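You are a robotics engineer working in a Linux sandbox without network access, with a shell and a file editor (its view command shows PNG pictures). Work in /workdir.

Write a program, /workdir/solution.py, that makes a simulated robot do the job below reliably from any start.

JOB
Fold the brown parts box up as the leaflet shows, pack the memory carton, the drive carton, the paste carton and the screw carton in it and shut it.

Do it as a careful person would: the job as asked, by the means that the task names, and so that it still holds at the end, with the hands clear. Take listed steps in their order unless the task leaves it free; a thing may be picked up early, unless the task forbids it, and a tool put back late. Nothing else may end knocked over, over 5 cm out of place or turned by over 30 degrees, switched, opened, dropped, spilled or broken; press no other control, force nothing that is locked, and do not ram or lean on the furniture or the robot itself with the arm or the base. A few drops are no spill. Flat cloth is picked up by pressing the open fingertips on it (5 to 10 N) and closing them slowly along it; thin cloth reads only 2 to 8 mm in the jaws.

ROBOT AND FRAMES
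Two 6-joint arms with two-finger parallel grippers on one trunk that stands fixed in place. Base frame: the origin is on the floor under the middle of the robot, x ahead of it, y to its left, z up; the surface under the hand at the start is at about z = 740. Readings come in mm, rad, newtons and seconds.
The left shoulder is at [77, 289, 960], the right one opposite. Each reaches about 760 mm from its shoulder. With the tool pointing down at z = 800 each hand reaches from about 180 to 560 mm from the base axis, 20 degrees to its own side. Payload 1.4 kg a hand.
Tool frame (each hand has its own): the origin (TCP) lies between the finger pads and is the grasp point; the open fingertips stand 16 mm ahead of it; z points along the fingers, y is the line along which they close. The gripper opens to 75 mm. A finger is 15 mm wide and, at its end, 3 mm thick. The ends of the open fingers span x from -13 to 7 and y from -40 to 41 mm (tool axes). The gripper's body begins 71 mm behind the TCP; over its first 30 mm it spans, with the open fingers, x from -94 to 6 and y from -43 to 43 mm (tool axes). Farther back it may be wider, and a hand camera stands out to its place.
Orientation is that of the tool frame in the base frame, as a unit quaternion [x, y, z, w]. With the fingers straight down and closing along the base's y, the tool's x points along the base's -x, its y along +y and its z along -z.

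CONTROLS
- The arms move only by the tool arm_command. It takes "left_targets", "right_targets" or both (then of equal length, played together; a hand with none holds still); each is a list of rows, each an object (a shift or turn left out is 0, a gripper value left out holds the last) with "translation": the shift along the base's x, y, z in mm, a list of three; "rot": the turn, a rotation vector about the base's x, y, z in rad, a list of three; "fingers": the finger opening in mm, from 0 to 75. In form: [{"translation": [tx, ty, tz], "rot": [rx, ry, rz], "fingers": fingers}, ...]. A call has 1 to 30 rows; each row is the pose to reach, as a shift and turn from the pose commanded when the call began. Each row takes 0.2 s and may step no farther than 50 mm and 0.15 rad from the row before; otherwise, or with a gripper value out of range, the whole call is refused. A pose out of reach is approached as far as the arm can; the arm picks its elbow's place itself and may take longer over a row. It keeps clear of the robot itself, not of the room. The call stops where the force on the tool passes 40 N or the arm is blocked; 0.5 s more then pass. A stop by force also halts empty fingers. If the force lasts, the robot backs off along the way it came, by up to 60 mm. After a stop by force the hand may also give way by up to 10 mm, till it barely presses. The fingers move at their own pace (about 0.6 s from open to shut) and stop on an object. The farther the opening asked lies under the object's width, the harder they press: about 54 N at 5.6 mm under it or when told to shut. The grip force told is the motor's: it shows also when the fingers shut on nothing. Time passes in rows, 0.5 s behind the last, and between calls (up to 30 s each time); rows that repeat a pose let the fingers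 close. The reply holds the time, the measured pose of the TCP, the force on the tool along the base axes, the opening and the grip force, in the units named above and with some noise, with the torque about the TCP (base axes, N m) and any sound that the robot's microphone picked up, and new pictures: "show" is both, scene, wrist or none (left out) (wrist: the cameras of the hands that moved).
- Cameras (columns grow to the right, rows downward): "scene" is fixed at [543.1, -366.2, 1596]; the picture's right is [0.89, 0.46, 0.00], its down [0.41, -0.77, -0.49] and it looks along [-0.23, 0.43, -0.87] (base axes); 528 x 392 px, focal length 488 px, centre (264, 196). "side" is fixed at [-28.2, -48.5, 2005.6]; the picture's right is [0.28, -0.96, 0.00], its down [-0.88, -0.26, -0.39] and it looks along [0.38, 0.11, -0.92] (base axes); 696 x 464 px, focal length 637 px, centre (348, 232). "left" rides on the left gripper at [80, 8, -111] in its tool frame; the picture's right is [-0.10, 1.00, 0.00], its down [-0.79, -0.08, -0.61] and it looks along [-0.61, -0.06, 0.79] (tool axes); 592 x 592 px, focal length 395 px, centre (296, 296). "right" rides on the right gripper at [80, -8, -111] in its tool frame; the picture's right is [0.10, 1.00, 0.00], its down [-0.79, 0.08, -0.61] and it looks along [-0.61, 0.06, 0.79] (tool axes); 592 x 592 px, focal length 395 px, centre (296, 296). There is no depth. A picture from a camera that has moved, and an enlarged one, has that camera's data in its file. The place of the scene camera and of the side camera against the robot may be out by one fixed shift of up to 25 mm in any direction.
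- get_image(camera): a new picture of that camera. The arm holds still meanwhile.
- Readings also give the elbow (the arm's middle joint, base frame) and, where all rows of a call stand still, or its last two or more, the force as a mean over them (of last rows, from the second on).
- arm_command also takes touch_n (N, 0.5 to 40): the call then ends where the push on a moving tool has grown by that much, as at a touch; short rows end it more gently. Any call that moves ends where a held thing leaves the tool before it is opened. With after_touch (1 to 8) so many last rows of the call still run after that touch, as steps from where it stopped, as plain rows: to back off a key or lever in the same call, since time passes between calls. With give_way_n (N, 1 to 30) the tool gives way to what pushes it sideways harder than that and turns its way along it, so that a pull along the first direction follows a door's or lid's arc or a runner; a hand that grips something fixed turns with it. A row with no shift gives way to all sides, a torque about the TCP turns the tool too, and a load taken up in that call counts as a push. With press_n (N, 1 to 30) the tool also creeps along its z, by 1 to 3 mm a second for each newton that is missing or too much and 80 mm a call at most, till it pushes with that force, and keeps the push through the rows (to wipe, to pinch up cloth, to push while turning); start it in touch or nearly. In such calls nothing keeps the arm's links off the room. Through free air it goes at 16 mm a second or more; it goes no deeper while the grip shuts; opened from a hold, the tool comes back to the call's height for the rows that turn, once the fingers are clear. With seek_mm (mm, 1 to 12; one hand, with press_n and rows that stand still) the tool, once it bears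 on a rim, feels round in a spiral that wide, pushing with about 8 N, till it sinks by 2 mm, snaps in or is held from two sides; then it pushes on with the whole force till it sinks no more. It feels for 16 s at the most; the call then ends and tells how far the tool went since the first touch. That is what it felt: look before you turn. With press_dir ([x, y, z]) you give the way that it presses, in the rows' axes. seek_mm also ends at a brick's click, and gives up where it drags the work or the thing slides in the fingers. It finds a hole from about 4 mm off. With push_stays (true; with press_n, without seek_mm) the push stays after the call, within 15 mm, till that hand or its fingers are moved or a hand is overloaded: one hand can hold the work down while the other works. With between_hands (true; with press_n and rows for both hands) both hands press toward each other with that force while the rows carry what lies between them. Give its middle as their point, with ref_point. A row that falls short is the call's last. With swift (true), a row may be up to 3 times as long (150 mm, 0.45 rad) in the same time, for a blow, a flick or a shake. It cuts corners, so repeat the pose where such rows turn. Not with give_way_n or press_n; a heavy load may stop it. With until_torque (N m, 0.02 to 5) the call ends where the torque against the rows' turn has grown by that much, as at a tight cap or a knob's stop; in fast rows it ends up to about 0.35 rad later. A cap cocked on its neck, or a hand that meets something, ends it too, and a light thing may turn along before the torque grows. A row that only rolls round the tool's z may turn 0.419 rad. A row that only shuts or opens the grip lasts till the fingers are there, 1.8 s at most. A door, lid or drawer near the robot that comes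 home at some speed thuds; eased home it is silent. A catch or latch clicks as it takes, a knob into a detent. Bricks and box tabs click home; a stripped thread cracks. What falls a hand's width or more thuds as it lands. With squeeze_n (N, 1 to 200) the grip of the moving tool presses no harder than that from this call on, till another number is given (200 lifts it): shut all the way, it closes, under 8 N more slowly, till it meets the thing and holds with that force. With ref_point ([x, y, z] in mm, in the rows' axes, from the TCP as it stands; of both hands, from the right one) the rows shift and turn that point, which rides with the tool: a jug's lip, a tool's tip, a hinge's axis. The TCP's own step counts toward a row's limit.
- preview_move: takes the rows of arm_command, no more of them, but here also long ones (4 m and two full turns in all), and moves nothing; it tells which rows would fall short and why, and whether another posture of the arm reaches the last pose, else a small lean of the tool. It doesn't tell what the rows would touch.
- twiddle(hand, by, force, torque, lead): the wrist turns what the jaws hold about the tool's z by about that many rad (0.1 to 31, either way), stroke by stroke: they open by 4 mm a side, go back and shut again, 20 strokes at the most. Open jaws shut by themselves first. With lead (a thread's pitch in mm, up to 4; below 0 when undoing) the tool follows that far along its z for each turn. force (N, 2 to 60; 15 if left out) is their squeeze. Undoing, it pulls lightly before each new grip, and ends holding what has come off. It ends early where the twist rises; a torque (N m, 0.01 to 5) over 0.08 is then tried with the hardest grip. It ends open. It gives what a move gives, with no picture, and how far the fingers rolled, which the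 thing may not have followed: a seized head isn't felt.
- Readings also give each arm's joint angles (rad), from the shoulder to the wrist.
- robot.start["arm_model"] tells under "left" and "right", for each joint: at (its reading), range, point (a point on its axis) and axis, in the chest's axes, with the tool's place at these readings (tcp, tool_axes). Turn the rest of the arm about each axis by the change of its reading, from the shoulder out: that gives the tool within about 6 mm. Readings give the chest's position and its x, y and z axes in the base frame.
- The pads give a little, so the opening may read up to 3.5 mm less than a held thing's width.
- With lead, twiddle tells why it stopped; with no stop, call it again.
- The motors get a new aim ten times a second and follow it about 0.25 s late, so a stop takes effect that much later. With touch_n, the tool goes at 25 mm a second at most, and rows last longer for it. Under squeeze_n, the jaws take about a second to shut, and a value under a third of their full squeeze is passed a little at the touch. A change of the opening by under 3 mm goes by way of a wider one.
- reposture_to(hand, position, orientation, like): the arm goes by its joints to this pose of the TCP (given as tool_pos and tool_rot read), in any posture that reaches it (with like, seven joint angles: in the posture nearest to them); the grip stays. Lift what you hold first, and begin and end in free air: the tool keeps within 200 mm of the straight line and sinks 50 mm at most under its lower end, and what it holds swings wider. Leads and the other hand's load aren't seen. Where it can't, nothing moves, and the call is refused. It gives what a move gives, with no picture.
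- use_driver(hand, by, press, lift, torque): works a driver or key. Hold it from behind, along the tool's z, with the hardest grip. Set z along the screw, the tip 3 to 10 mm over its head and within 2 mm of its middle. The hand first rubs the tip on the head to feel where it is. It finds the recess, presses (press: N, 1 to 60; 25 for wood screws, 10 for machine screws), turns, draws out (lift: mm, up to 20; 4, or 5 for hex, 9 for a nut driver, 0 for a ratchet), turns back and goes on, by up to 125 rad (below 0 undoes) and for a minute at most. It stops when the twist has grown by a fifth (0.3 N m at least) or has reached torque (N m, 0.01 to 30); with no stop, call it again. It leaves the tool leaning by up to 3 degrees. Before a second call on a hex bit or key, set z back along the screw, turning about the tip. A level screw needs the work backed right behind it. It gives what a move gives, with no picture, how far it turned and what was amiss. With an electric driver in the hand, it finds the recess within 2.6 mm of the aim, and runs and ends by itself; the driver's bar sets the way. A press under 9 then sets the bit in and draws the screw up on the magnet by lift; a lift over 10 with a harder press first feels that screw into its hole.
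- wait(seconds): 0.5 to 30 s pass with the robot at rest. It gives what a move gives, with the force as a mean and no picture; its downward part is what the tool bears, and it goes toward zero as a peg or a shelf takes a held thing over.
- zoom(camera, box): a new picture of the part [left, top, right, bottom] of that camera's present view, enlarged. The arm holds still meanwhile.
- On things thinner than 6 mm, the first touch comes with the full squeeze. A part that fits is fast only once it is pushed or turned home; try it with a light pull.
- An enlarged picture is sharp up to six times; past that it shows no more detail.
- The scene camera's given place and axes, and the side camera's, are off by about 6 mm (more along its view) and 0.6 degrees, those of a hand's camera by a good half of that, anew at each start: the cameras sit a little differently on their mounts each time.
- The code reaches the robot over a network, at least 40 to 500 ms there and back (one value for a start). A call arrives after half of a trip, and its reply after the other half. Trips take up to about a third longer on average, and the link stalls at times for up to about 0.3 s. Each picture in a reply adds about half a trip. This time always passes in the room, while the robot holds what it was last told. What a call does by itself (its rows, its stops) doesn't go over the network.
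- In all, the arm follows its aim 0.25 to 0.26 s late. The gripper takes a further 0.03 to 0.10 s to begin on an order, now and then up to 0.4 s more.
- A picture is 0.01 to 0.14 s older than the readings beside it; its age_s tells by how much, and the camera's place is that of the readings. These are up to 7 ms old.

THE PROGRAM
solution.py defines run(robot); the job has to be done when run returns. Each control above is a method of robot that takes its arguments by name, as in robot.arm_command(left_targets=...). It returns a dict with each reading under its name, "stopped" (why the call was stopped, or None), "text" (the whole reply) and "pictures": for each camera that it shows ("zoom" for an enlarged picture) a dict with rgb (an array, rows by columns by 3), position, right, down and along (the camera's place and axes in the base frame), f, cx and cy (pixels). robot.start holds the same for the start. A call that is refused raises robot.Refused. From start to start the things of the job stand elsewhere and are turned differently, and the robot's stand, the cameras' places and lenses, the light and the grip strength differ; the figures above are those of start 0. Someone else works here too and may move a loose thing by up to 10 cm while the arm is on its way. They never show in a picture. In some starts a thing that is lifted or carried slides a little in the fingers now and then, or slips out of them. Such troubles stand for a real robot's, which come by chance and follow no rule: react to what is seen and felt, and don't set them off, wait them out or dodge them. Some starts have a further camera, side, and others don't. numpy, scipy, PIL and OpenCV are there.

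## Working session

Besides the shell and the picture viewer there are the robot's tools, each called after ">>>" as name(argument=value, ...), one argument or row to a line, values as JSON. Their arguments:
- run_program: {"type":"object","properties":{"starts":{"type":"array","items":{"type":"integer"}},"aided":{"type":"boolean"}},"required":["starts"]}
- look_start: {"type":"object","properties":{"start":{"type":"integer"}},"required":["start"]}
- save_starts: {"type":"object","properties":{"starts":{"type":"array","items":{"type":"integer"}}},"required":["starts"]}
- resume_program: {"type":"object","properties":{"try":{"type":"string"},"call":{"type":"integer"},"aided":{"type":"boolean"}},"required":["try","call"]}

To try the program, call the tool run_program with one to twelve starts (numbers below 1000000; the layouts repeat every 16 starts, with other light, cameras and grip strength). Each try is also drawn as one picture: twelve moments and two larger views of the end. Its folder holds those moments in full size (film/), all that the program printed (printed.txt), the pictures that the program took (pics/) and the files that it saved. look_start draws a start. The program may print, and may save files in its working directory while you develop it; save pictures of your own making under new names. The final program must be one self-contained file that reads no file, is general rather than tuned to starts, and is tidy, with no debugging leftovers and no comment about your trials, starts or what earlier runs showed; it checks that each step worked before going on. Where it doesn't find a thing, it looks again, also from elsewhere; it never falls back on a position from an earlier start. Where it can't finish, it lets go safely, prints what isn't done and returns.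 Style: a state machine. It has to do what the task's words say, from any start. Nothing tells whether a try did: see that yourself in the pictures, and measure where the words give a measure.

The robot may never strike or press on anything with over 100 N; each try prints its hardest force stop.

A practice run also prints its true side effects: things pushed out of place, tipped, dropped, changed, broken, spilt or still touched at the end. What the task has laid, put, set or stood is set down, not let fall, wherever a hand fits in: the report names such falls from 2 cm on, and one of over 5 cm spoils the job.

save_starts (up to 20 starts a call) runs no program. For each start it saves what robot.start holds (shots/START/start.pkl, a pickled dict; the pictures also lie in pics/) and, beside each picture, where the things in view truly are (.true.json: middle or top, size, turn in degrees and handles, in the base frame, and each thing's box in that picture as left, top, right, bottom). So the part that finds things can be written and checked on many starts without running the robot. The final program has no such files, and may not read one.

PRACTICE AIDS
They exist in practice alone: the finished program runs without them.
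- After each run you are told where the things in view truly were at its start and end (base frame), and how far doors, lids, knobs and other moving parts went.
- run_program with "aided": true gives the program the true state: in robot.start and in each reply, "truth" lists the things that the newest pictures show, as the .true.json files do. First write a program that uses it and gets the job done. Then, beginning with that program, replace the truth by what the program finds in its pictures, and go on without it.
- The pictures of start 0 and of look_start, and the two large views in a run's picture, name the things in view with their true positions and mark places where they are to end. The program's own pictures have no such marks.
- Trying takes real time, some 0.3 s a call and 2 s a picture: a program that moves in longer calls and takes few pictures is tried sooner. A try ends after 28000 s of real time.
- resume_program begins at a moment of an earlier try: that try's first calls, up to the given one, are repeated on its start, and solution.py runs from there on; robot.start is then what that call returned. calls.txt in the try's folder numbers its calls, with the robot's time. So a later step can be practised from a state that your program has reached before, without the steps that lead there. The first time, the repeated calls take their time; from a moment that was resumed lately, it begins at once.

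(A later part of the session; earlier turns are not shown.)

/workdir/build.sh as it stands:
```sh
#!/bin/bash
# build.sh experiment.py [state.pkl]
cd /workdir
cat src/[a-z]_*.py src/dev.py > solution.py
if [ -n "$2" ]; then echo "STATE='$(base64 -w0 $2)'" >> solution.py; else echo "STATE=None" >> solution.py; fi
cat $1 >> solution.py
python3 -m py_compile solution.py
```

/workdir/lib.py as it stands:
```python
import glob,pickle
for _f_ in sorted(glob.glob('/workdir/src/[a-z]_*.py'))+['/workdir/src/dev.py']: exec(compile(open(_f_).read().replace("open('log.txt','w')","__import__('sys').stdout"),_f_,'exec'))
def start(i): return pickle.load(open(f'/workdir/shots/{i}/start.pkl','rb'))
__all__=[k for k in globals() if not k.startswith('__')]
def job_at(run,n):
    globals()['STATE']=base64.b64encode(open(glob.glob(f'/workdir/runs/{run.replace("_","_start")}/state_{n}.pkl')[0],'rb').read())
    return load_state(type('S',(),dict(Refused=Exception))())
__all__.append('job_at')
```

View /workdir/pics/m.png

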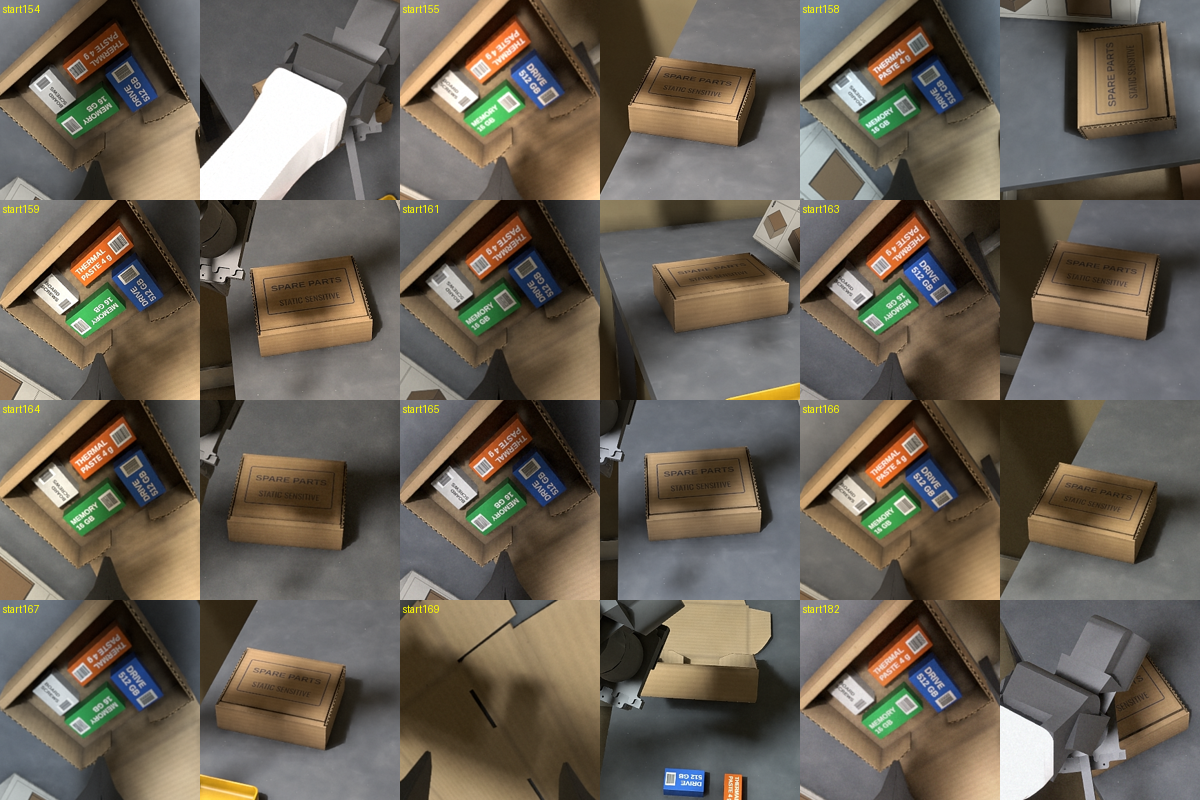

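```bash
cd /workdir && cat src/b_arm.py src/g_eyes.py
```

```text
# ---------------------------------------------------------------- arms

class Arm:
    """Kinematics of one arm, and how its true pose differs from the one that it reads."""

    JOINTS = [0, 1, 3, 4, 5, 6]
    # Spread of the errors: joint offsets, base shift, camera mount, sag under the arm's weight.
    SPREAD = vec(0.7, 0.7, 0.7, 3, 3, 3, 20, 20, 12, 3, 3, 6, 0.4, 0.4, 0.4, 0.5, 0.5, 0.5)
    STIFFNESS = vec(350, 400, 330, 13, 13.5, 9)  # of the joints, N m / rad
    SHOULDER, UPPER, FORE, CRANK, WRIST = 20.0, 264.0, 252.3, 0.2402, 73.9
    HAND = vec(44.0, 0.0, 166.3)  # the TCP as seen from the middle of the wrist
    WALL = 412.0  # the wrist goes no farther left than this, where the room's wall may be near

    def __init__(self, side, start):
        model = start["arm_model"][side]
        points = np.array(model["point"]) + start["chest position"]
        self.side = side
        self.base = np.round(vec(*points[0, :2], points[1, 2]))
        self.limits = np.array(model["range"])[self.JOINTS]
        self.errors = np.zeros(len(self.SPREAD))
        self.note(start)
        self.home = self.commanded = self.reading
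        self.opening = self.width
        self.unsure = False  # a call that is cut short leaves the commanded pose a little in doubt
        self.mount = inverse(self.reading) @ camera_pose(start["pictures"][side])

    def note(self, reply):
        side = self.side
        self.reading = pose(reply[side + "_tool_pos"],
                            Rotation.from_quat(reply[side + "_tool_rot"]).as_matrix())
        self.force = np.array(reply[side + "_force"])
        self.width = reply[side + "_grip_width"]
        self.posture = list(reply[side + "_joint angles"])

    def skeleton(self, q):
        """The places of shoulder, elbow, wrist pitch and wrist, and the tool's pose."""
        out = vec(math.cos(q[0]), -math.sin(q[0]), 0)
        across = vec(-out[1], out[0], 0)
        pitch = q[1] + q[2] + q[3]
        points = [self.base + self.SHOULDER * out]
        for length, angle in ((self.UPPER, q[1]), (self.FORE, q[1] + q[2] - self.CRANK), (self.WRIST, pitch)):
            link = math.sin(angle) * out + math.cos(angle) * Z
            points.append(points[-1] + length * link)
        x = math.cos(pitch) * out - math.sin(pitch) * Z
        y = math.sin(q[4]) * across + math.cos(q[4]) * link
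        z = math.sin(q[4]) * link - math.cos(q[4]) * across
        rot = np.array([math.cos(q[5]) * x - math.sin(q[5]) * y, math.sin(q[5]) * x + math.cos(q[5]) * y, z]).T
        return np.array(points), pose(points[-1] + rot @ self.HAND, rot)

    def forward(self, q):
        return self.skeleton(q)[1]

    def joints(self, tool):
        """Joint angles for a tool pose; beyond its reach the arm is stretched out."""
        x, _, z = tool[:3, :3].T
        wrist = apply(tool, -self.HAND) - self.base
        out = unit(wrist * (1, 1, 0))
        pitch = math.atan2(z @ out, z[2]) % (2 * np.pi)
        ahead = wrist @ out - self.SHOULDER - self.WRIST * math.sin(pitch)
        up = wrist[2] - self.WRIST * math.cos(pitch)
        bend = (ahead ** 2 + up ** 2 - self.UPPER ** 2 - self.FORE ** 2) / (2 * self.UPPER * self.FORE)
        bend = math.acos(max(-1.0, min(1.0, bend)))
        lift = math.atan2(ahead, up) - math.atan2(self.FORE * math.sin(bend),
                                                  self.UPPER + self.FORE * math.cos(bend))
        unrolled = math.cos(pitch) * out - math.sin(pitch) * Z
        return vec(-math.atan2(out[1], out[0]), lift, bend + self.CRANK, pitch - lift - bend - self.CRANK,
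                   math.acos(max(-1.0, min(1.0, z[0] * out[1] - z[1] * out[0]))),
                   math.atan2(tool[:3, 1] @ unrolled, x @ unrolled))

    def offsets(self, q, errors):
        hand = (self.WRIST + 36 * math.sin(q[4])) * math.sin(q[1] + q[2] + q[3])
        fore = hand + self.FORE * math.sin(q[1] + q[2] - self.CRANK)
        levers = vec((fore + self.UPPER * math.sin(q[1])) / 400, fore / 300, hand / 150)
        return np.radians(errors[:6] + vec(0, *(errors[15:18] * levers), 0, 0))

    def true_pose(self, q, errors=None):
        """Where the tool truly is when the joints read q."""
        errors = self.errors if errors is None else errors
        return pose(errors[6:9]) @ self.forward(q + self.offsets(q, errors))

    def joints_for(self, target):
        """The joint readings that put the tool at a true pose."""
        q = self.joints(pose(-self.errors[6:9]) @ target)
        return q - self.offsets(q - np.radians(self.errors[:6]), self.errors)

    def room(self, target):
        """How far the joints stay from their ends at a true pose; below 0 it is out of reach."""
        read = self.joints_for(target)
        both = np.array([read, read + self.offsets(read, self.errors)])
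        return min((both - self.limits[:, 0]).min(), (self.limits[:, 1] - both).min(), both[:, 2].min() - 0.42,
                   (self.WALL - apply(target, -self.HAND)[1]) / 200)

    def slopes(self, q, spot):
        """How a spot of the tool moves with each joint."""
        return jacobian(lambda angles: apply(self.forward(angles), spot), q + self.offsets(q, self.errors), 1e-4)[1]

    def pushing(self, target, force, spot=FINGERTIPS):
        """The pose to ask for so that a spot of the tool, held up at target, pushes with a force."""
        q = self.joints_for(target)
        return self.true_pose(q + np.asarray(force, float) @ self.slopes(q, spot) / 1000 / self.STIFFNESS)

    @property
    def actual(self):
        return self.true_pose(self.joints(self.reading))

    @property
    def aim(self):
        return self.true_pose(self.joints(self.commanded))


class Rig:
    """Moves the hands through true poses and takes the pictures."""

    def __init__(self, robot):
        self.robot = robot
        self.arms = {side: Arm(side, robot.start) for side in HANDS}
        self.scene = robot.start["pictures"]["scene"]
        self.clicks = 0

    def rows(self, ways, step, swing):
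        """Cut ways into rows of (pose as read, opening). A waypoint is a pose, an opening or both."""
        arms = self.arms
        now = {side: (arms[side].aim, arms[side].opening) for side in ways}
        rows = {side: [] for side in ways}
        for index in range(max(map(len, ways.values()))):
            goals, count = {}, 1
            for side, way in ways.items():
                target, opening = now[side]
                point = way[index] if index < len(way) else ()
                for item in point if isinstance(point, tuple) else (point,):
                    if np.ndim(item):
                        target = item
                    else:
                        opening = float(item)
                goals[side] = target, opening
                change = inverse(now[side][0]) @ target
                count = max(count, np.linalg.norm(change[:3, 3]) / step, angle_of(change) / swing)
            count = math.ceil(count - 1e-6)
            for side, (target, opening) in goals.items():
                for k in range(1, count + 1):
                    between = blend(now[side][0], target, k / count)
                    if arms[side].room(between) < min(0.0, arms[side].room(now[side][0]) - 1e-3):
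                        raise Trouble(f"the {side} hand can't reach {np.round(target[:3, 3])}")
                    rows[side].append((arms[side].forward(arms[side].joints_for(between)), opening))
            now = goals
        return rows

    def move(self, ways, step=35.0, swing=7.5, rest=0, laden=False, **options):
        """Play the hands' ways together, and repeat the last row rest times.

        Card that springs off a finger ends a call as if a load were lost; unless the hand is
        laden, the move then goes on.
        """
        rows = self.rows(ways, step, swing)
        rows = {side: way + way[-1:] * rest for side, way in rows.items()}
        left = len(next(iter(rows.values())))
        standing = {side: (arm.commanded, arm.opening) for side, arm in self.arms.items()}
        while left:
            played, slipped = self.send({side: way[-left:][:30] for side, way in rows.items()}, options)
            left -= played
            if slipped and laden:
                raise Trouble("the load left the fingers")
            if slipped:
                left = max(left, 1)
                rows = {side: rows.get(side, [standing[side]] * left) for side in HANDS}

    def send(self, rows, options):
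        """One call. Returns how many rows were played, and whether something left the fingers."""
        call = dict(options)
        for side, way in rows.items():
            origin = self.arms[side].commanded
            if any(opening != self.arms[side].opening for _, opening in way):
                call.setdefault("squeeze_n", FULL_GRIP)
            call[side + "_targets"] = [
                {"translation": (target[:3, 3] - origin[:3, 3]).tolist(),
                 "rot": to_rotvec(target[:3, :3] @ origin[:3, :3].T).tolist(),
                 "fingers": float(np.clip(opening, 0, 75))} for target, opening in way]
        reply = self.robot.arm_command(**call)
        self.clicks += reply["text"].count("click")
        slip = re.search(r"row (\d+).*left the tool", reply["text"])
        whole = not reply["stopped"] and "out of reach" not in reply["text"]
        for side, arm in self.arms.items():
            before = arm.reading
            arm.note(reply)
            if side in rows:
                arm.commanded, arm.opening = rows[side][-1]
            if reply["stopped"] or (side in rows and not whole):
                arm.commanded, arm.unsure = arm.reading if side in rows else before, True
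        if not (whole or slip):
            raise Trouble(f"a move of the {' and '.join(rows)} hand was cut short")
        return min(len(way), int(slip[1]) if slip else 30), bool(slip)

    def settle(self, side):
        """In free air, make the commanded pose known again by naming it outright."""
        arm = self.arms[side]
        reply = self.robot.reposture_to(hand=side, position=arm.commanded[:3, 3].tolist(), like=arm.posture,
                                        orientation=Rotation.from_matrix(arm.commanded[:3, :3]).as_quat().tolist())
        arm.note(reply)
        arm.unsure = False

    def wait(self, seconds):
        reply = self.robot.wait(seconds=seconds)
        for arm in self.arms.values():
            arm.note(reply)

    def lift(self, side, height):
        """Ease off and go straight up from where the hand has got to."""
        now = self.arms[side].actual
        self.move({side: [now, self.raised(side, now, height)]}, step=12)

    def raised(self, side, low, height):
        """A pose that much higher, leant outward as far as the arm needs to reach it."""
        arm, high = self.arms[side], pose(height * Z) @ low
        axis = np.cross(high[:3, 3] - arm.base, Z)
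        for lean in sorted(range(-24, 40, 3), key=abs):
            leant = about(apply(high, FINGERTIPS), turn(axis, lean)) @ high
            if arm.room(leant) >= np.clip(arm.room(low), 0.01, 0.05):
                return leant
        return high

    def swing_way(self, side, begin, end):
        """Poses from one to another with the joints turning evenly, the tips no lower than the ends."""
        arm = self.arms[side]
        ends = arm.joints_for(begin), arm.joints_for(end)
        lowest = min(apply(begin, FINGERTIPS)[2], apply(end, FINGERTIPS)[2])
        for count in range(1, 90):
            way = [arm.true_pose(q) for q in np.linspace(*ends, count + 1)]
            changes = [inverse(a) @ b for a, b in zip(way, way[1:])]
            if all(np.linalg.norm(c[:3, 3]) < 33 and angle_of(c) < 7.4 for c in changes):
                break
        raised = [pose(Z * max(0.0, lowest - apply(p, FINGERTIPS)[2])) @ p for p in way]
        return [a if arm.room(a) >= 0 else b for a, b in zip(raised, way)][1:]

    def travel(self, side, target, opening=None, height=75.0):
        """Rise to a height over the table, cross over and come down to a pose in free air."""
        arm = self.arms[side]
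        begin, end = (self.raised(side, low, max(0.0, TABLE_Z + height - apply(low, FINGERTIPS)[2]))
                      for low in (arm.aim, target))
        opening = arm.opening if opening is None else opening
        way = [begin] + [(p, opening) for p in self.swing_way(side, begin, end)] + [target]
        self.move({side: way})

    def hand_view(self, side):
        arm = self.arms[side]
        picture = self.robot.get_image(camera=side)["pictures"][side]
        arm.reading = camera_pose(picture) @ inverse(arm.mount)
        view = View(picture, arm.actual @ arm.mount @ nudge(arm.errors[9:15]), side)
        view.hide_robot(self.arms)
        return view

    def scene_view(self, centre, size):
        """An enlarged part of the scene camera's picture, size high around a point."""
        where, whole = camera_pose(self.scene), vec(*self.scene["rgb"].shape[1::-1])
        pixel, depth = View(self.scene, where).project(centre)
        half = whole / 2 * min(1.0, size * self.scene["f"] / depth / whole[1])
        pixel = np.clip(pixel, half, whole - half)
        box = [int(round(v)) for v in (*(pixel - half), *(pixel + half))]
        view = View(self.robot.zoom(camera="scene", box=box)["pictures"]["zoom"], where)
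        view.hide_robot(self.arms)
        return view


# ---------------------------------------------------------------- looking

def view_pose(target, toward, tilt, distance):
    """A tool pose whose camera sees a point, clear of the fingers, along a heading and tilt."""
    sight = level(toward) * sind(tilt) - Z * cosd(tilt)
    return tip_at(target - distance * sight, attitude(toward, tilt - 20, toward), (80, 0, -111))


class Eyes:
    """Finds the arms' errors, and keeps track of the box."""

    # Places over the flat blank, and attitudes, from which each hand looks at it.
    STATIONS = {
        "left": (((-90, 20, 200), (0, 0, 0)), ((-20, 30, 150), (-70, 0, 0)), ((0, -50, 110), (-20, 25, -60)),
                 ((-40, 60, 150), (50, 0, 0)), ((10, 90, 110), (10, 25, 20)), ((0, -40, 70), (-60, 10, 180)),
                 ((-70, -40, 70), (-80, 15, -90))),
        "right": (((-70, -100, 150), (30, 15, 60)), ((0, -130, 110), (90, 15, 90)), ((-30, -60, 110), (0, 30, 70)),
                  ((20, -60, 120), (60, 35, 50)), ((-20, -140, 80), (70, 15, 20)), ((30, -110, 80), (140, 25, 70))),
    }
    LOOKOUTS = {"left": view_pose(vec(415, 160, TABLE_Z), -42, 37, 420),
                "right": view_pose(vec(415, 130, TABLE_Z), 68, 52, 500)}

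    SURVEY = ((400, -220), (400, -50), (590, -30), (610, -210))  # together, views of these show all cartons

    def __init__(self, rig, box, table, cartons):
        self.rig, self.box, self.table, self.cartons = rig, box, table, cartons
        # For the lookouts and the scene camera, the true pose relative to the supposed one.
        self.fixes = {side: np.eye(4) for side in HANDS}
        self.fit = None  # of the last look

    def is_retired(self, side):
        return np.abs(self.rig.arms[side].aim - self.LOOKOUTS[side]).max() < 3

    def retire(self, side):
        """Bring a hand to its lookout, which is out of the other hand's way."""
        if not self.is_retired(side):
            self.rig.travel(side, self.LOOKOUTS[side], 0, self.box.clearance(side))
        if self.rig.arms[side].unsure:
            self.rig.settle(side)

    def stations(self, side, count):
        """That many poses over the flat blank, each drawn toward the lookout as far as the arm needs."""
        for point, angles in self.STATIONS[side][:count]:
            station = self.box.pose @ tip_at(point, attitude(*angles))
            if side == "right":
                station[1, 3] -= max(0.0, self.box.place[1] - FOLD_Y - 10)
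            nearer = (blend(station, self.LOOKOUTS[side], share) for share in np.arange(0, 0.7, 0.1))
            yield from [tool for tool in nearer if self.rig.arms[side].room(tool) > 0.03][:1]

    def calibrate(self, count, needs_fingers):
        """Look at the flat blank from that many stations a hand, and from the lookouts."""
        rig, box = self.rig, self.box
        sightings, fingers = [], []
        former_place, former_errors = box.place, [arm.errors for arm in rig.arms.values()]

        def sight(side, search):
            view, arm = rig.hand_view(side), rig.arms[side]
            guess = match_blank(view, box.place, 70, box.place[2] + np.arange(-10, 11, 2))[1:] if search else box.place
            seen, weight, agreeing = sight_blank(view, on_table(*guess))
            if agreeing > 80:
                sightings.append((side, arm.joints(arm.reading), seen, weight))
            box.place, misfits = calibrate(rig.arms, sightings, fingers, box.place)
            return view, agreeing > 80 and misfits[-1] < 6 and (misfits < 6).sum() > max(1.6 * count, len(misfits) - 3)

        for side, arm in rig.arms.items():
            views = []
            for station in self.stations(side, count):
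                rig.travel(side, station, 75)
                views.append(sight(side, len(views) < 2)[0])
            rays = sight_fingers(arm, views)
            if rays is not None:
                fingers.append((side, arm.width, rays))
            self.retire(side)
            sight(side, False)
        if not sight("left", False)[1] or needs_fingers and len(fingers) < 2:
            box.place = former_place
            for arm, errors in zip(rig.arms.values(), former_errors):
                arm.errors = errors
            raise Trouble("the views of the blank don't agree")
        self.fix_watchers()

    def watch(self, camera):
        """A view of the box from a hand at its lookout, or from the scene camera."""
        rig = self.rig
        view = rig.hand_view(camera) if camera in HANDS else rig.scene_view(apply(self.box.pose, (0, 50, 0)), 420)
        view.pose = view.pose @ self.fixes.get(camera, np.eye(4))
        return view

    def fix_watchers(self):
        """Make the lookouts and the scene camera agree about the flat blank."""
        box, self.fixes = self.box, {side: np.eye(4) for side in HANDS}
        for camera, shift, swing in (("left", 2, 0.5), ("right", 2, 0.5), ("scene", 15, 0.8)):
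            view = self.watch(camera)
            guess = match_blank(view, box.place, 4 * shift, box.place[2] + vec(-2, 0, 2))[1:]
            seen, weight, agreeing = sight_blank(view, on_table(*guess))
            if agreeing > 80 or camera in HANDS:
                sureness, prior = weight.T @ weight, np.diag(np.repeat((shift, swing), 3) ** -2.0)
                gap = six_of(inverse(view.pose) @ box.pose @ inverse(seen))
                self.fixes[camera] = nudge(np.linalg.solve(sureness + prior, sureness @ gap))

    def find_blank(self):
        for side in HANDS[::-1]:
            self.retire(side)
        self.box.place = vec(*match_blank(self.rig.hand_view("left"), (430, 200), 200, range(-45, 46, 3))[1:])

    def look(self, worked=()):
        """Clear the hands away and find the box anew, after some of its panels were worked on."""
        for side in HANDS[::-1]:
            self.retire(side)
        views = [self.watch(camera) for camera in self.fixes]
        stances = (0, 1) if "back wall" in worked and self.box.gape > 100 else (self.box.angles["tipped"],)
        fits = []
        for reach, swing in ((20, 8), (120, 30)):
            fits += [BoxFit(self.box, self.table, views, tipped).run(worked, reach, swing) for tipped in stances]
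            fit = max(fits, key=lambda other: other.quality)
            if fit.quality > 0.65 * (self.fit.quality if self.fit else 0.3):
                break
        if fit.quality < 0.15:
            raise Trouble("the box can't be made out")
        self.box.place, self.box.angles, self.fit = fit.place, dict(fit.angles), fit
        for carton in self.cartons:
            carton.follow_box(self.box)

    def confirm_box(self, side):
        """Make sure, with a hand that has stayed at its lookout, that the box is where it was last seen."""
        if self.is_retired(side) and not self.fit.still_holds(HANDS.index(side), self.watch(side)):
            raise Trouble("the box has been moved")

    def view_of(self, place, beyond=0):
        """Look down at a place on the table with the right hand, as steeply as it can."""
        arm, target = self.rig.arms["right"], vec(*place[:2], TABLE_Z)
        toward = heading(target - arm.base)
        stations = (view_pose(target + beyond * level(toward), toward, tilt, 380) for tilt in range(22, 70, 2))
        station = next((station for station in stations if arm.room(station) > 0.1), self.LOOKOUTS["right"])
        self.rig.travel("right", station, 0, self.box.clearance("right"))
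        return self.rig.hand_view("right")

    def spot(self, carton, place, view=None):
        """Look for a carton near a place: in a view, if one is given, and then from above."""
        view, more = copy(view or self.view_of(place, 30)), view is not None
        view.pose = pose(-CARD * Z * self.box.has(place)) @ view.pose
        found = carton.find([view], place, 130, self.table.edge)
        carton.note_box(self.box)
        return found or more and self.spot(carton, place)

    def survey(self, aside=(0, 0)):
        """Look the table over for the cartons that aren't packed, and for free room."""
        places = [*np.add(self.SURVEY, aside), self.box.place[:2].clip(None, (450, 80))]
        views = [self.view_of(place) for place in places]
        self.table.edge = self.table.edge or self.table.find_edge(views)
        for carton in self.cartons:
            if not carton.is_packed():
                carton.find(views, vec(510, -80, 0), 310, self.table.edge)
                carton.note_box(self.box)
        known = [carton.corners(carton.pose) for carton in self.cartons if carton.place is not None]
        self.table.chart(views, known + [apply(self.box.pose, corners) for corners in self.box.corners().values()])

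    def find_lost_cartons(self):
        """If any carton's place is unknown, look for it, and again from other places."""
        for aside in ((0, 0), (-50, -60), (45, 70), None):
            lost = [carton.name for carton in self.cartons if carton.place is None]
            if lost and aside is None:
                raise Trouble(f"the {' and the '.join(lost)} can't be seen")
            if lost:
                self.survey(aside)
```

```bash
cd /workdir && cat src/j_job.py; cat dry.py; cat src/dev.py
```

```text
# ---------------------------------------------------------------- the job

# A state acts, and looks at the panels that it works on, until its goal is reached or its tries are used up.
State = namedtuple("State", "goal reached act tries panels", defaults=[()])


class Job:
    """The state machine."""

    def __init__(self, robot):
        self.rig, self.box, self.table = Rig(robot), Box(), Table()
        self.cartons = [Carton("memory carton", "green", (76, 38, 18), (28, 25, 0)),
                        Carton("drive carton", "blue", (60, 36, 18), (-40, 29, 90)),
                        Carton("paste carton", "orange", (72, 26, 20), (-28, -27, 0)),
                        Carton("screw carton", "white", (46, 34, 20), (42, -27, 90))]
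        self.eyes = Eyes(self.rig, self.box, self.table, self.cartons)
        self.folder = Folder(self.rig, self.box, self.eyes)
        self.packer = Packer(self.rig, self.box, self.table, self.cartons, self.eyes)
        self.mishaps = Trouble, robot.Refused
        self.done = set()  # the acts whose effect doesn't show, once they have been carried through
        self.current = 0

    def states(self):
        box, folder, packer = self.box, self.folder, self.packer

        def bend(goal, name, least, act, tries):
            ears = [other for other, panel in PANELS.items() if panel[0] == name and "ear" in other]
            return State(f"{goal} the {name}", lambda: box.angles[name] >= least, partial(act, name), tries,
                         ["back wall"] * (goal == "fold") + [name] + ears)

        def once(goal, act, check=lambda: True, panels=()):
            def noted():
                act()
                self.done.add(act.__name__)

            return State(goal, lambda: act.__name__ in self.done and check(), noted, 4, panels)

        def pack(carton):
            return State(f"pack the {carton.name}", carton.is_packed, partial(packer.pack, carton), 14)

        sides, wings = ["left side", "right side"], ["left lid wing", "right lid wing"]
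        return [
            once("find the things", self.survey),
            State("clear room for folding", lambda: not packer.blocking(), packer.clear, 12),
            State("lay the blank straight", box.is_at_bench, folder.bring_to_bench, 8),
            once("measure the hands against the blank", self.calibrate),
            *(bend("loosen", name, 5, folder.pry, 12) for name in ["wall top"] + sides),
            *(bend("raise", name, 84, folder.raise_panel, 6) for name in sides),
            *(bend("fold in", f"{side} {end} ear", least, folder.fold_ear, 4)
              for end, least in (("back", 78), ("front", 85)) for side in HANDS),
            State("raise the front wall", self.front_wall_is_ready, folder.raise_front_wall, 6, ["front wall"] + sides),
            State("roll in the inner wall", self.front_wall_is_rolled, folder.roll_front_wall, 4, ["front wall"]),
            State("lock the tabs", self.tabs_are_locked, folder.lock_tabs, 5, ["front wall"]),
            State("bring the lid into reach", self.lid_is_in_reach, self.change_bench, 5),
            *(bend("loosen", name, 5, folder.pry, 12) for name in wings + ["lid flap"]),
            bend("raise", "back wall", 34, lambda _: folder.raise_back_wall(), 5),
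            *(bend("fold", name, 90, folder.raise_panel, 6) for name in wings[::-1]),
            bend("fold", "lid flap", 45, folder.raise_panel, 6),
            State("stand the box on its floor", lambda: not box.tipped, folder.carry, 4, ["back wall"]),
            once("find the cartons", self.find_cartons),
            *map(pack, self.cartons),
            once("see that all is in", packer.check_contents, lambda: all(map(Carton.is_packed, self.cartons))),
            State("shut the lid", lambda: box.gape < 5, folder.shut, 4, ["back wall", "lid flap"]),
        ]

    def survey(self):
        """Find the blank, the cartons and the table's edge, and choose where to fold."""
        self.eyes.find_blank()
        self.eyes.calibrate(5, needs_fingers=False)
        self.eyes.find_lost_cartons()
        bench = vec(np.clip(self.table.edge + 145, 385, 436), FOLD_Y, 0)
        farthest = tip_at((123, 50, 30), astride(0, 1, CREASES["right side"].lean, 6))
        while self.rig.arms["left"].room(on_table(*bench) @ farthest) < 0.05 and bench[0] > 385:
            bench[0] -= 2
        self.box.bench = bench

    def calibrate(self):
        self.eyes.calibrate(7, needs_fingers=self.folder.tries < 2)

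    def find_cartons(self):
        for carton in self.cartons:
            carton.former.clear()
        self.eyes.survey()
        self.eyes.find_lost_cartons()

    def change_bench(self):
        self.box.bench[1] = PACK_Y
        self.folder.bring_to_bench()

    def lid_is_in_reach(self):
        return self.box.bench[1] == PACK_Y and self.box.is_at_bench()

    def front_wall_is_ready(self):
        angles = self.box.angles
        return angles["front wall"] >= 18 and min(angles["left side"], angles["right side"]) >= 84.5

    def front_wall_is_rolled(self):
        return self.box.angles["front wall"] > 80 and (self.box.curl > 120 or self.rig.clicks > 0)

    def tabs_are_locked(self):
        if self.rig.clicks >= 2 and self.front_wall_is_rolled():
            self.box.lock()
        return self.box.locked

    def let_go(self):
        """Open whatever grips, ease off and rise."""
        for side in HANDS[::-1]:
            arm = self.rig.arms[side]
            with suppress(*self.mishaps):
                if arm.width > arm.opening + 1.5:
                    self.rig.move({side: [(arm.actual, min(75, arm.width + 12))]}, rest=2)
                if arm.actual[2, 3] < TABLE_Z + 130:
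                    self.rig.lift(side, 15)

    def guarded(self, state, action):
        """Do something. If it goes wrong, say so and let go."""
        try:
            action()
        except self.mishaps as mishap:
            print(f"While trying to {state.goal}: {mishap}")
            self.let_go()
            return False
        return True

    def attempt(self, state):
        """Act, and look at what came of it. Returns whether the look could be had."""
        astray = "calibrate" in self.done and not self.box.is_at_bench(2.2)
        self.guarded(state, self.folder.bring_to_bench if astray else state.act)
        look = partial(self.eyes.look, state.panels)
        return self.box.bench is None or any(self.guarded(state, look) for _ in range(3))

    def run(self):
        states = self.states()
        while self.current < len(states):
            state, tries = states[self.current], 0
            while not state.reached():
                self.folder.tries = tries
                if tries == state.tries or not self.attempt(state):
                    print("Not done: " + ", ".join(state.goal for state in states[self.current:]))
                    return
                tries += 1
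            self.current += 1
        print("The box is folded, packed and shut.")


def run(robot):
    Job(robot).run()
"""dry run of the folding moves on a kinematic mock: reach errors and small arm gaps"""
from lib import *
import sys,traceback,os
GAPS=int(os.environ.get('GAPS',0)); ERR=pickle.load(open('errors.pkl','rb'))
class Mock:
    Refused=Exception; rig=None; n=0; tag=''; worst={}
    def reply(s,**kw):
        r={'clock':0,'stopped':None,'text':'clock'}; s.n+=1; s.sq=kw.get('squeeze_n',getattr(s,'sq',0))
        P={h:[(pose(a.commanded[:3,3]+t['translation'],from_rotvec(t['rot'])@a.commanded[:3,:3]),t['fingers']) for t in kw.get(h+'_targets',[])] or [(a.commanded,a.opening)] for h,a in s.rig.arms.items()}
        n=max(map(len,P.values())); W=s.worst.setdefault(s.tag,[(999,),9,999,0])
        for k in (list(range(0,n,2))+[n-1])*GAPS:
            S=[]
            for h,a in s.rig.arms.items():
                p,w=P[h][min(k,len(P[h])-1)]; S.append(_solids(a,a.joints(p),w)); W[1]=min(W[1],round(a.room(a.true_pose(a.joints(p))),3)); W[2]=min(W[2],round(min(v[:,2].min() for q,v in S[-1].items() if q[0]!='f')-740))
            W[0]=min(W[0],_gap(*S))
        W[3]+=n
        for h in HANDS:
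            c,w=P[h][-1]; r.update({h+'_tool_pos':c[:3,3],h+'_tool_rot':Rotation.from_matrix(c[:3,:3]).as_quat(),h+'_force':[0,0,0],h+'_grip_width':w+(10 if kw.get('squeeze_n')==14 else s.held if s.sq==25 else 0),h+'_grip_force':0,h+'_joint angles':[0]*7})
        return r
    arm_command=zoom=wait=get_image=reply
def go(place,seed):
    m=Mock(); m.worst={}; m.start=start(4); rig=m.rig=Rig(m); box=Box(); eyes=Eyes(rig,box,None,[]); eyes.confirm_box=lambda s:0; f=Folder(rig,box,eyes); box.place=vec(*place)
    if seed is not None:
        for h,a in rig.arms.items(): a.errors=ERR[seed][h]
    def do(tag,act,**ang):
        m.tag=tag
        try: act(); eyes.retire('right'); eyes.retire('left')
        except Trouble as e: print(place,seed,tag,str(e)[-16:],[x.lineno for x in traceback.extract_tb(e.__traceback__) if 'fold' in x.filename]); eyes.retire('right'); eyes.retire('left')
        box.angles.update({k.replace('_',' '):v for k,v in ang.items()})
    do('start',lambda:0); box.place=vec(504,292,-20); box.bench=vec(*place); do('slide',f.bring_to_bench); do('turn',f.bring_to_bench); box.place=vec(*place[:2],20); do('turn2',f.bring_to_bench); box.place=vec(*place)
    for n in ('wall top','left side','right side'): do('pry '+n,lambda:f.pry(n),**{n:10})
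    for n in ('left side','right side'): box.angles[n]=0; do('repry '+n,lambda:f.raise_panel(n),**{n:10})
    for n in ('left side','right side'): do(n,lambda:f.raise_panel(n),**{n:80})
    for n in ('left back ear','right back ear','left front ear','right front ear'): do(n,lambda:f.fold_ear(n),**{n:90})
    do('FW',f.raise_front_wall,front_wall=27); do('roll',f.roll_front_wall,front_wall=90,wall_top=81,inner_wall=98)
    box.bench=vec(place[0],place[1]-100,0); do('carry',f.carry)
    for n in ('left lid wing','right lid wing','lid flap'): do('pry '+n,lambda:f.pry(n),**{n:10})
    do('BW',f.raise_back_wall,back_wall=41)
    for n in ('left lid wing','right lid wing','lid flap'): box.angles[n]=0; do('repry '+n,lambda:f.raise_panel(n),**{n:10})
    for n in ('left lid wing','right lid wing','lid flap'): do(n,lambda:f.raise_panel(n),**{n:58 if 'flap' in n else 96})
    do('stand',f.carry); do('shut',f.shut); do('press',f.shut)
    if GAPS: print(place,seed,'calls',m.n,'rows',sum(w[3] for w in m.worst.values()))
    for t,w in m.worst.items():
        if w[0][0]<42 or w[1]<0.03: print('   ',t,w[0],'room',w[1],'low',w[2])
if __name__=='__main__':
    for p,s in eval(sys.argv[1]) if len(sys.argv)>1 else (((395,160,0),0),((435,160,0),0)): go(p,s)
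# ---- development helpers
import pickle, base64, traceback, time
from scipy.optimize import nnls
np.set_printoptions(precision=1, suppress=True, linewidth=200)
LOG=open('log.txt','w')
def log(*a): print(*a,file=LOG,flush=True)
SHORT={'left side':'LS','right side':'RS','left front ear':'LF','right front ear':'RF','left back ear':'LB','right back ear':'RB','front wall':'FW','wall top':'WT','inner wall':'IW','back wall':'BW','lid':'LID','lid flap':'FL','left lid wing':'LW','right lid wing':'RW'}
def _cyl(a,b,r):
    z=unit(b-a);x=unit(np.cross(z,[.3,.5,.8]));y=np.cross(z,x);t=np.arange(10)*36
    c=r*(cosd(t)[:,None]*x+sind(t)[:,None]*y); return np.r_[a+c,b+c]
def _solids(a,q,w):
    P,T=a.skeleton(q); g=gripper_solids(w); n=vec(math.sin(q[0]),math.cos(q[0]),0); d=unit(P[3]-P[2]); x5=-np.cross(n,d); p5=P[3]+39.5*x5
    return {'f1':apply(T,np.concatenate(g[:4])),'f2':apply(T,np.concatenate(g[4:8])),'body':apply(T,g[9]),
     'mot':_cyl(apply(T,(-44.5,0,-82)),apply(T,(-44.5,0,-190)),29),'j5':_cyl(p5-5*x5,p5+55*x5,32),'j4':_cyl(P[2]-35*n,P[2]+35*n,31),
     'br':np.r_[_cyl(p5-5*x5,p5+20*x5,30),_cyl(P[2]-30*n,P[2]+30*n,25)],'fore':_cyl(P[1],P[2],36),'cam':_cyl(apply(T,(-15,0,-112)),apply(T,(95,0,-118)),12)}
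def _dist(A,B):
    M=np.r_[np.c_[A.T,-B.T],[np.r_[np.ones(len(A)),np.zeros(len(B))]*1e4],[np.r_[np.zeros(len(A)),np.ones(len(B))]*1e4]]; c=A.mean(0); M[:3,:len(A)]-=c[:,None]; M[:3,len(A):]+=c[:,None]
    return nnls(M,vec(0,0,0,1e4,1e4))[1]
def _gap(SA,SB):
    c=sorted((np.linalg.norm(A[:,None]-B[None],axis=2).min()-(100 if 'fore' in (a,b) else 0),a,b) for a,A in SA.items() for b,B in SB.items())[:24]
    return min((round(_dist(SA[a],SB[b])),a,b) for _,a,b in c)
def _felt(a,cmd,rd):
    q=a.joints(rd); w=1/vec(1,1.2,1,.1,.1,.05)
    return np.linalg.lstsq(a.slopes(q,FINGERTIPS).T/1000*w[:,None],(a.joints(cmd)-q)*a.STIFFNESS*w*vec(1,1,1,1,1,1),rcond=None)[0]
def _i(v): return '('+','.join(f'{x:.0f}' for x in v)+')'
def _f(v): return '('+','.join(f'{x:.1f}' for x in v)+')'
class Spy:
    def __init__(s,robot): s.r=robot; s.start=robot.start; s.Refused=robot.Refused; s.n=0; s.clock=0; s.truth={}; s.rig=None; s.box=None; s.quiet=False; s.fresh=set()
    def __getattr__(s,name):
        def call(**kw):
            r=getattr(s.r,name)(**kw); s.n+=1; s.last=r; s.clock=r.get('clock',s.clock)
            if name=='arm_command':
                for h in HANDS:
                    if h+'_targets' in kw and s.rig and not s.quiet:
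                        a=s.rig.arms[h]; w=kw[h+'_targets'][-1]; c=pose(a.commanded[:3,3]+w['translation'],from_rotvec(w['rot'])@a.commanded[:3,:3])
                        rd=pose(r[h+'_tool_pos'],Rotation.from_quat(r[h+'_tool_rot']).as_matrix())
                        t=apply(a.true_pose(a.joints(rd)),(0,0,TIP))
                        if s.box: t=apply(inverse(s.box()),t)
                        log(f" #{s.n} {r['clock']:.0f}s {h[0]} tip{_f(t)} lag{_i(rd[:3,3]-c[:3,3])} F{_i(r[h+'_force'])} g{r[h+'_grip_width']}/{r[h+'_grip_force']:.0f} dz{a.true_pose(a.joints(rd))[2,1]*r[h+'_grip_width']:.1f}")
                for l in r['text'].split('\n'):
                    if not l.startswith(('clock','left_','right_','chest','left joints','right joints','hardest','stops so')): log(f'   !#{s.n}',l[:170])
            if r.get('pictures') and r.get('truth'):
                for t in r['truth']: s.truth[t['name'].replace('brown parts box ','')]=t; s.fresh.add(t['name'].replace('brown parts box ',''))
                now={t['name'][16:]:t['now'] for t in r['truth'] if 'now' in t}
                if not s.quiet: log(f' #{s.n} T',*[f"{v}={now[k]:.0f}" for k,v in SHORT.items() if abs(now.get(k,0))>1.5],*[_i(t['centre']+[t['yaw'],t['tilt']]) for t in r['truth'] if t['name']=='brown parts box'])
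            return r
        return call
    def peek(s,cam,c,P,size):
        d=np.asarray(P,float)-c['position']; z=d@c['along']
        x=c['cx']+c['f']*(d@c['right'])/z; y=c['cy']+c['f']*(d@c['down'])/z; w=size*c['f']/z/2; hh=w*c['cy']/c['cx']
        r=s.zoom(camera=cam,box=[max(0,int(x-w)),max(0,int(y-hh)),int(min(2*c['cx'],x+w)),int(min(2*c['cy'],y+hh))])
        cv2.imwrite(f'p{s.n:03d}.jpg',r['pictures']['zoom']['rgb'][...,::-1]); return r
def save_state(job,spy):
    import zlib
    seen={}
    def plain(o):
        if o is spy: return ('spy',)
        if type(o).__name__ in globals() and hasattr(o,'__dict__'):
            if id(o) in seen: return ('ref',id(o))
            seen[id(o)]=1; return ('obj',type(o).__name__,id(o),{k:None if k in('fit','mishaps') else plain(v) for k,v in o.__dict__.items() if not callable(v)})
        return {k:plain(v) for k,v in o.items()} if isinstance(o,dict) else [plain(v) for v in o] if isinstance(o,list) else o
    open(f'state_{spy.n}.pkl','wb').write(zlib.compress(pickle.dumps((plain(job),spy.n,spy.truth))))
def load_state(spy):
    import zlib
    made={}
    def build(o):
        if isinstance(o,tuple) and o and isinstance(o[0],str):
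            if o[0]=='spy': return spy
            if o[0]=='ref': return made[o[1]]
            if o[0]=='obj':
                x=made[o[2]]=object.__new__(globals()[o[1]]); x.__dict__.update({k:build(v) for k,v in o[3].items()}); return x
        return {k:build(v) for k,v in o.items()} if isinstance(o,dict) else [build(v) for v in o] if isinstance(o,list) else o
    d,spy.n,spy.truth=pickle.loads(zlib.decompress(base64.b64decode(STATE))); job=build(d); spy.rig=job.rig; job.mishaps=Trouble,spy.Refused
    return job
```

```bash
cd /workdir && ls -d */093* 2>/dev/null | head -3; d=$(ls -d */093_start154); ls $d; ls $d/film | tail -4; cat sum.sh; cat go.sh; cat mkstate.py; sed -n 1,80p replay.py
```

```text
runs/093_start154
runs/093_start155
runs/093_start158
calls.txt
film
film.png
pics
printed.txt
solution.py
08_809s.png
09_1004s.png
10_1175s.png
11_1415s.png
#!/bin/bash
# compact summary of a batch: sum.sh 069 [from call]
cd /workdir; python3 - $@ <<'P'
import sys,glob,re
first=int(sys.argv[2]) if len(sys.argv)>2 else 0
for r in sorted(glob.glob(f'runs/{sys.argv[1]}*/log.txt')):
    print('==',r.split('/')[1],end=' '); old={}; t=0; n=0; last=''; Q=[]
    for l in open(r):
        m=re.match(r'#(\d+) (\d+)s (.*) -> \[(.*?)\] (.*)',l)
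        if m:
            n=int(m[1]); a=dict(x.split('=') for x in m[5].split() if '=' in x); p=[float(x) for x in m[4].split()]; tr=dict(x.split('~') for x in m[5].split() if '~' in x)
            ch=[f'{k}{a.get(k,0)}'+(f'~{tr[k]}' if k in tr else '') for k in {**a,**old,**tr} if k not in'p@t' and (abs(int(a.get(k,0))-int(old.get(k,0)))>3 or k in tr and abs(int(tr[k])-int(old.get('t',{}).get(k,999)))>2)]
            if max(abs(x-y)*w for x,y,w in zip(p,old.get('p',(0,0,0)),(1,1,2)))>4: ch.append('@%.0f,%.0f,%.0f'%tuple(p))
            if '@' in tr: ch.append('~'+tr['@'])
            old=dict(a,p=p,t=tr); t=m[2]; Q+=re.findall(r' q(\S+)',l)
            if n>=first: print(f"{m[1]}{m[3][:2]}:{','.join(ch)}",end=' ')
        elif n>=first and (l.startswith(('While','Not done','The box','   !','mem')) or 'Error' in l):
            s=re.sub('While trying to .*?:','W:',l.strip())[:80 if l[0]!='N' else 40]
            if s[-30:]!=last: print('['+s+']',end=' ')
            last=s[-30:]
    print(t,'s q',min(Q,default=0),max(Q,default=0))
P
#!/bin/bash
# [STOP=goal] [PEEK=goal] go.sh [runPrefix stateN]
cd /workdir; (echo "STOP='$STOP'; PEEK='$PEEK'"; cat exp/aid.py) > exp/x.py; ./build.sh exp/x.py ${1:+$(ls runs/$1*/state_$2.pkl)}
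from replay import *
import os
j,view=replay('088_start150'); spy=j.rig.robot; spy.n=528; spy.truth={}
b=j.box; b.bench[1]=50; b.place=b.bench.copy(); b.angles.update({k:90 for k in b.angles}|{'tipped':0,'back wall':38,'lid':3,'lid flap':58,'left lid wing':97,'right lid wing':98}); b.lock()
spy.queue=deque([529,530,531]); j.eyes.look(['back wall']); print(b.place,b.angles['back wall'],j.eyes.fit.quality,j.table.edge)
j.cartons[2].place=None
spy.queue=deque([533,535,537,539,541]); j.eyes.survey(); print([(c.place,c.size,c.is_packed()) for c in j.cartons])
for c in j.cartons: c.former=[]
j.eyes.retire('right')
for a in j.rig.arms.values(): a.unsure=True
j.done={'survey','calibrate','find_cartons'}; j.current=[s.goal for s in j.states()].index('pack the paste carton'); j.goal='pack'; j.off=np.zeros(3); j.rig.clicks=2
j.cams={k:{a:b for a,b in v.items() if a!='rgb'} for k,v in start(150)['pictures'].items()}; print(j.cams.keys())
spy.n=528; os.chdir('runs/088_start150'); save_state(j,spy)
"""rebuild an unaided try's calibration from its pictures: j,view=replay('088_start150'); view(call) -> View"""
from lib import *
import json,os
def replay(run):
    L=[l.split() for l in open(f'runs/{run}/calls.txt')]; calls=[int(l[0]) for l in L if l[3] in('get_image','zoom')]
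    F=dict(zip(calls,sorted(p for p in glob.glob(f'runs/{run}/pics/*.png') if '/000_' not in p)))
    def pic(p): return dict(json.load(open(p[:-3]+'json')),rgb=cv2.imread(p)[...,::-1].copy())
    class R:
        Refused=KeyError; queue=deque(calls); start=dict(start(4))
        def get_image(s,camera): s.n=s.queue.popleft(); assert camera in F[s.n],(s.n,camera); return {'pictures':{camera:pic(F[s.n])}}
        def zoom(s,**k): return s.get_image('zoom')
    r=R(); j=Job(r); rig=j.rig; rig.scene=pic(f'runs/{run}/pics/000_scene.png')
    for h,a in rig.arms.items(): a.home=a.reading=a.commanded=camera_pose(pic(f'runs/{run}/pics/000_{h}.png'))@inverse(a.mount)
    def send(rows,o):
        for h,w in rows.items(): a=rig.arms[h]; a.commanded,a.opening=a.reading,a.width=w[-1]
        return len(w),False
    rig.send=send
    z=start(4)
    for h,a in rig.arms.items(): a.base=Arm(h,z).base
    j.survey()
    seq=''.join(F[c].split('_')[-1][0] for c in calls); k=re.search('zl{7,8}r{6,7}llrz',seq[20:]).start()+21
    r.queue=deque(calls[k:]); j.box.place=j.box.bench.copy(); j.calibrate()
    def view(c,width=0): r.queue=deque([c]); rig.arms['right'].width=width; return rig.hand_view('right')
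    return j,view
```

```bash
cd /workdir && python3 - <<'P'
import cv2,numpy as np
out=[]
for s in (154,182):
    im=cv2.imread(f'runs/093_start{s}/film.png'); print(im.shape)
    h=im.shape[0]
    out.append(im[int(h*0.58):])
m=np.vstack([cv2.resize(o,(1100,int(o.shape[0]*1100/o.shape[1]))) for o in out]); cv2.imwrite('pics/m.png',m)
P
sed -n 425,470p runs/093_start169/calls.txt | cut -c1-260
```

```text
(1000, 1280, 3)
(1000, 1280, 3)
425 777.7 s arm_command
426 780.4 s arm_command
427 783.6 s arm_command
428 785.1 s arm_command
429 786.5 s arm_command
430 788.3 s arm_command
431 792.7 s arm_command
432 801.4 s wait
433 804.7 s arm_command
434 807.2 s arm_command
435 810.3 s arm_command
436 812.0 s arm_command
437 815.1 s arm_command
438 815.2 s get_image
439 815.4 s get_image
440 815.6 s zoom
441 823.0 s arm_command
442 823.1 s get_image
443 824.3 s arm_command
444 825.5 s arm_command
445 829.0 s arm_command
446 829.8 s reposture_to
447 830.0 s get_image
448 830.2 s get_image
449 830.4 s zoom
450 838.1 s arm_command
451 838.2 s get_image
452 839.3 s arm_command
453 840.6 s arm_command
454 844.1 s arm_command
455 844.9 s reposture_to
456 845.1 s get_image
457 845.3 s get_image
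458 845.5 s zoom
459 853.7 s arm_command
460 853.8 s get_image
461 855.0 s arm_command
462 856.2 s arm_command
463 859.7 s arm_command
464 860.5 s reposture_to
465 860.7 s get_image
466 860.9 s get_image
467 861.1 s zoom
468 869.1 s arm_command
469 869.2 s get_image
470 870.5 s arm_command
```

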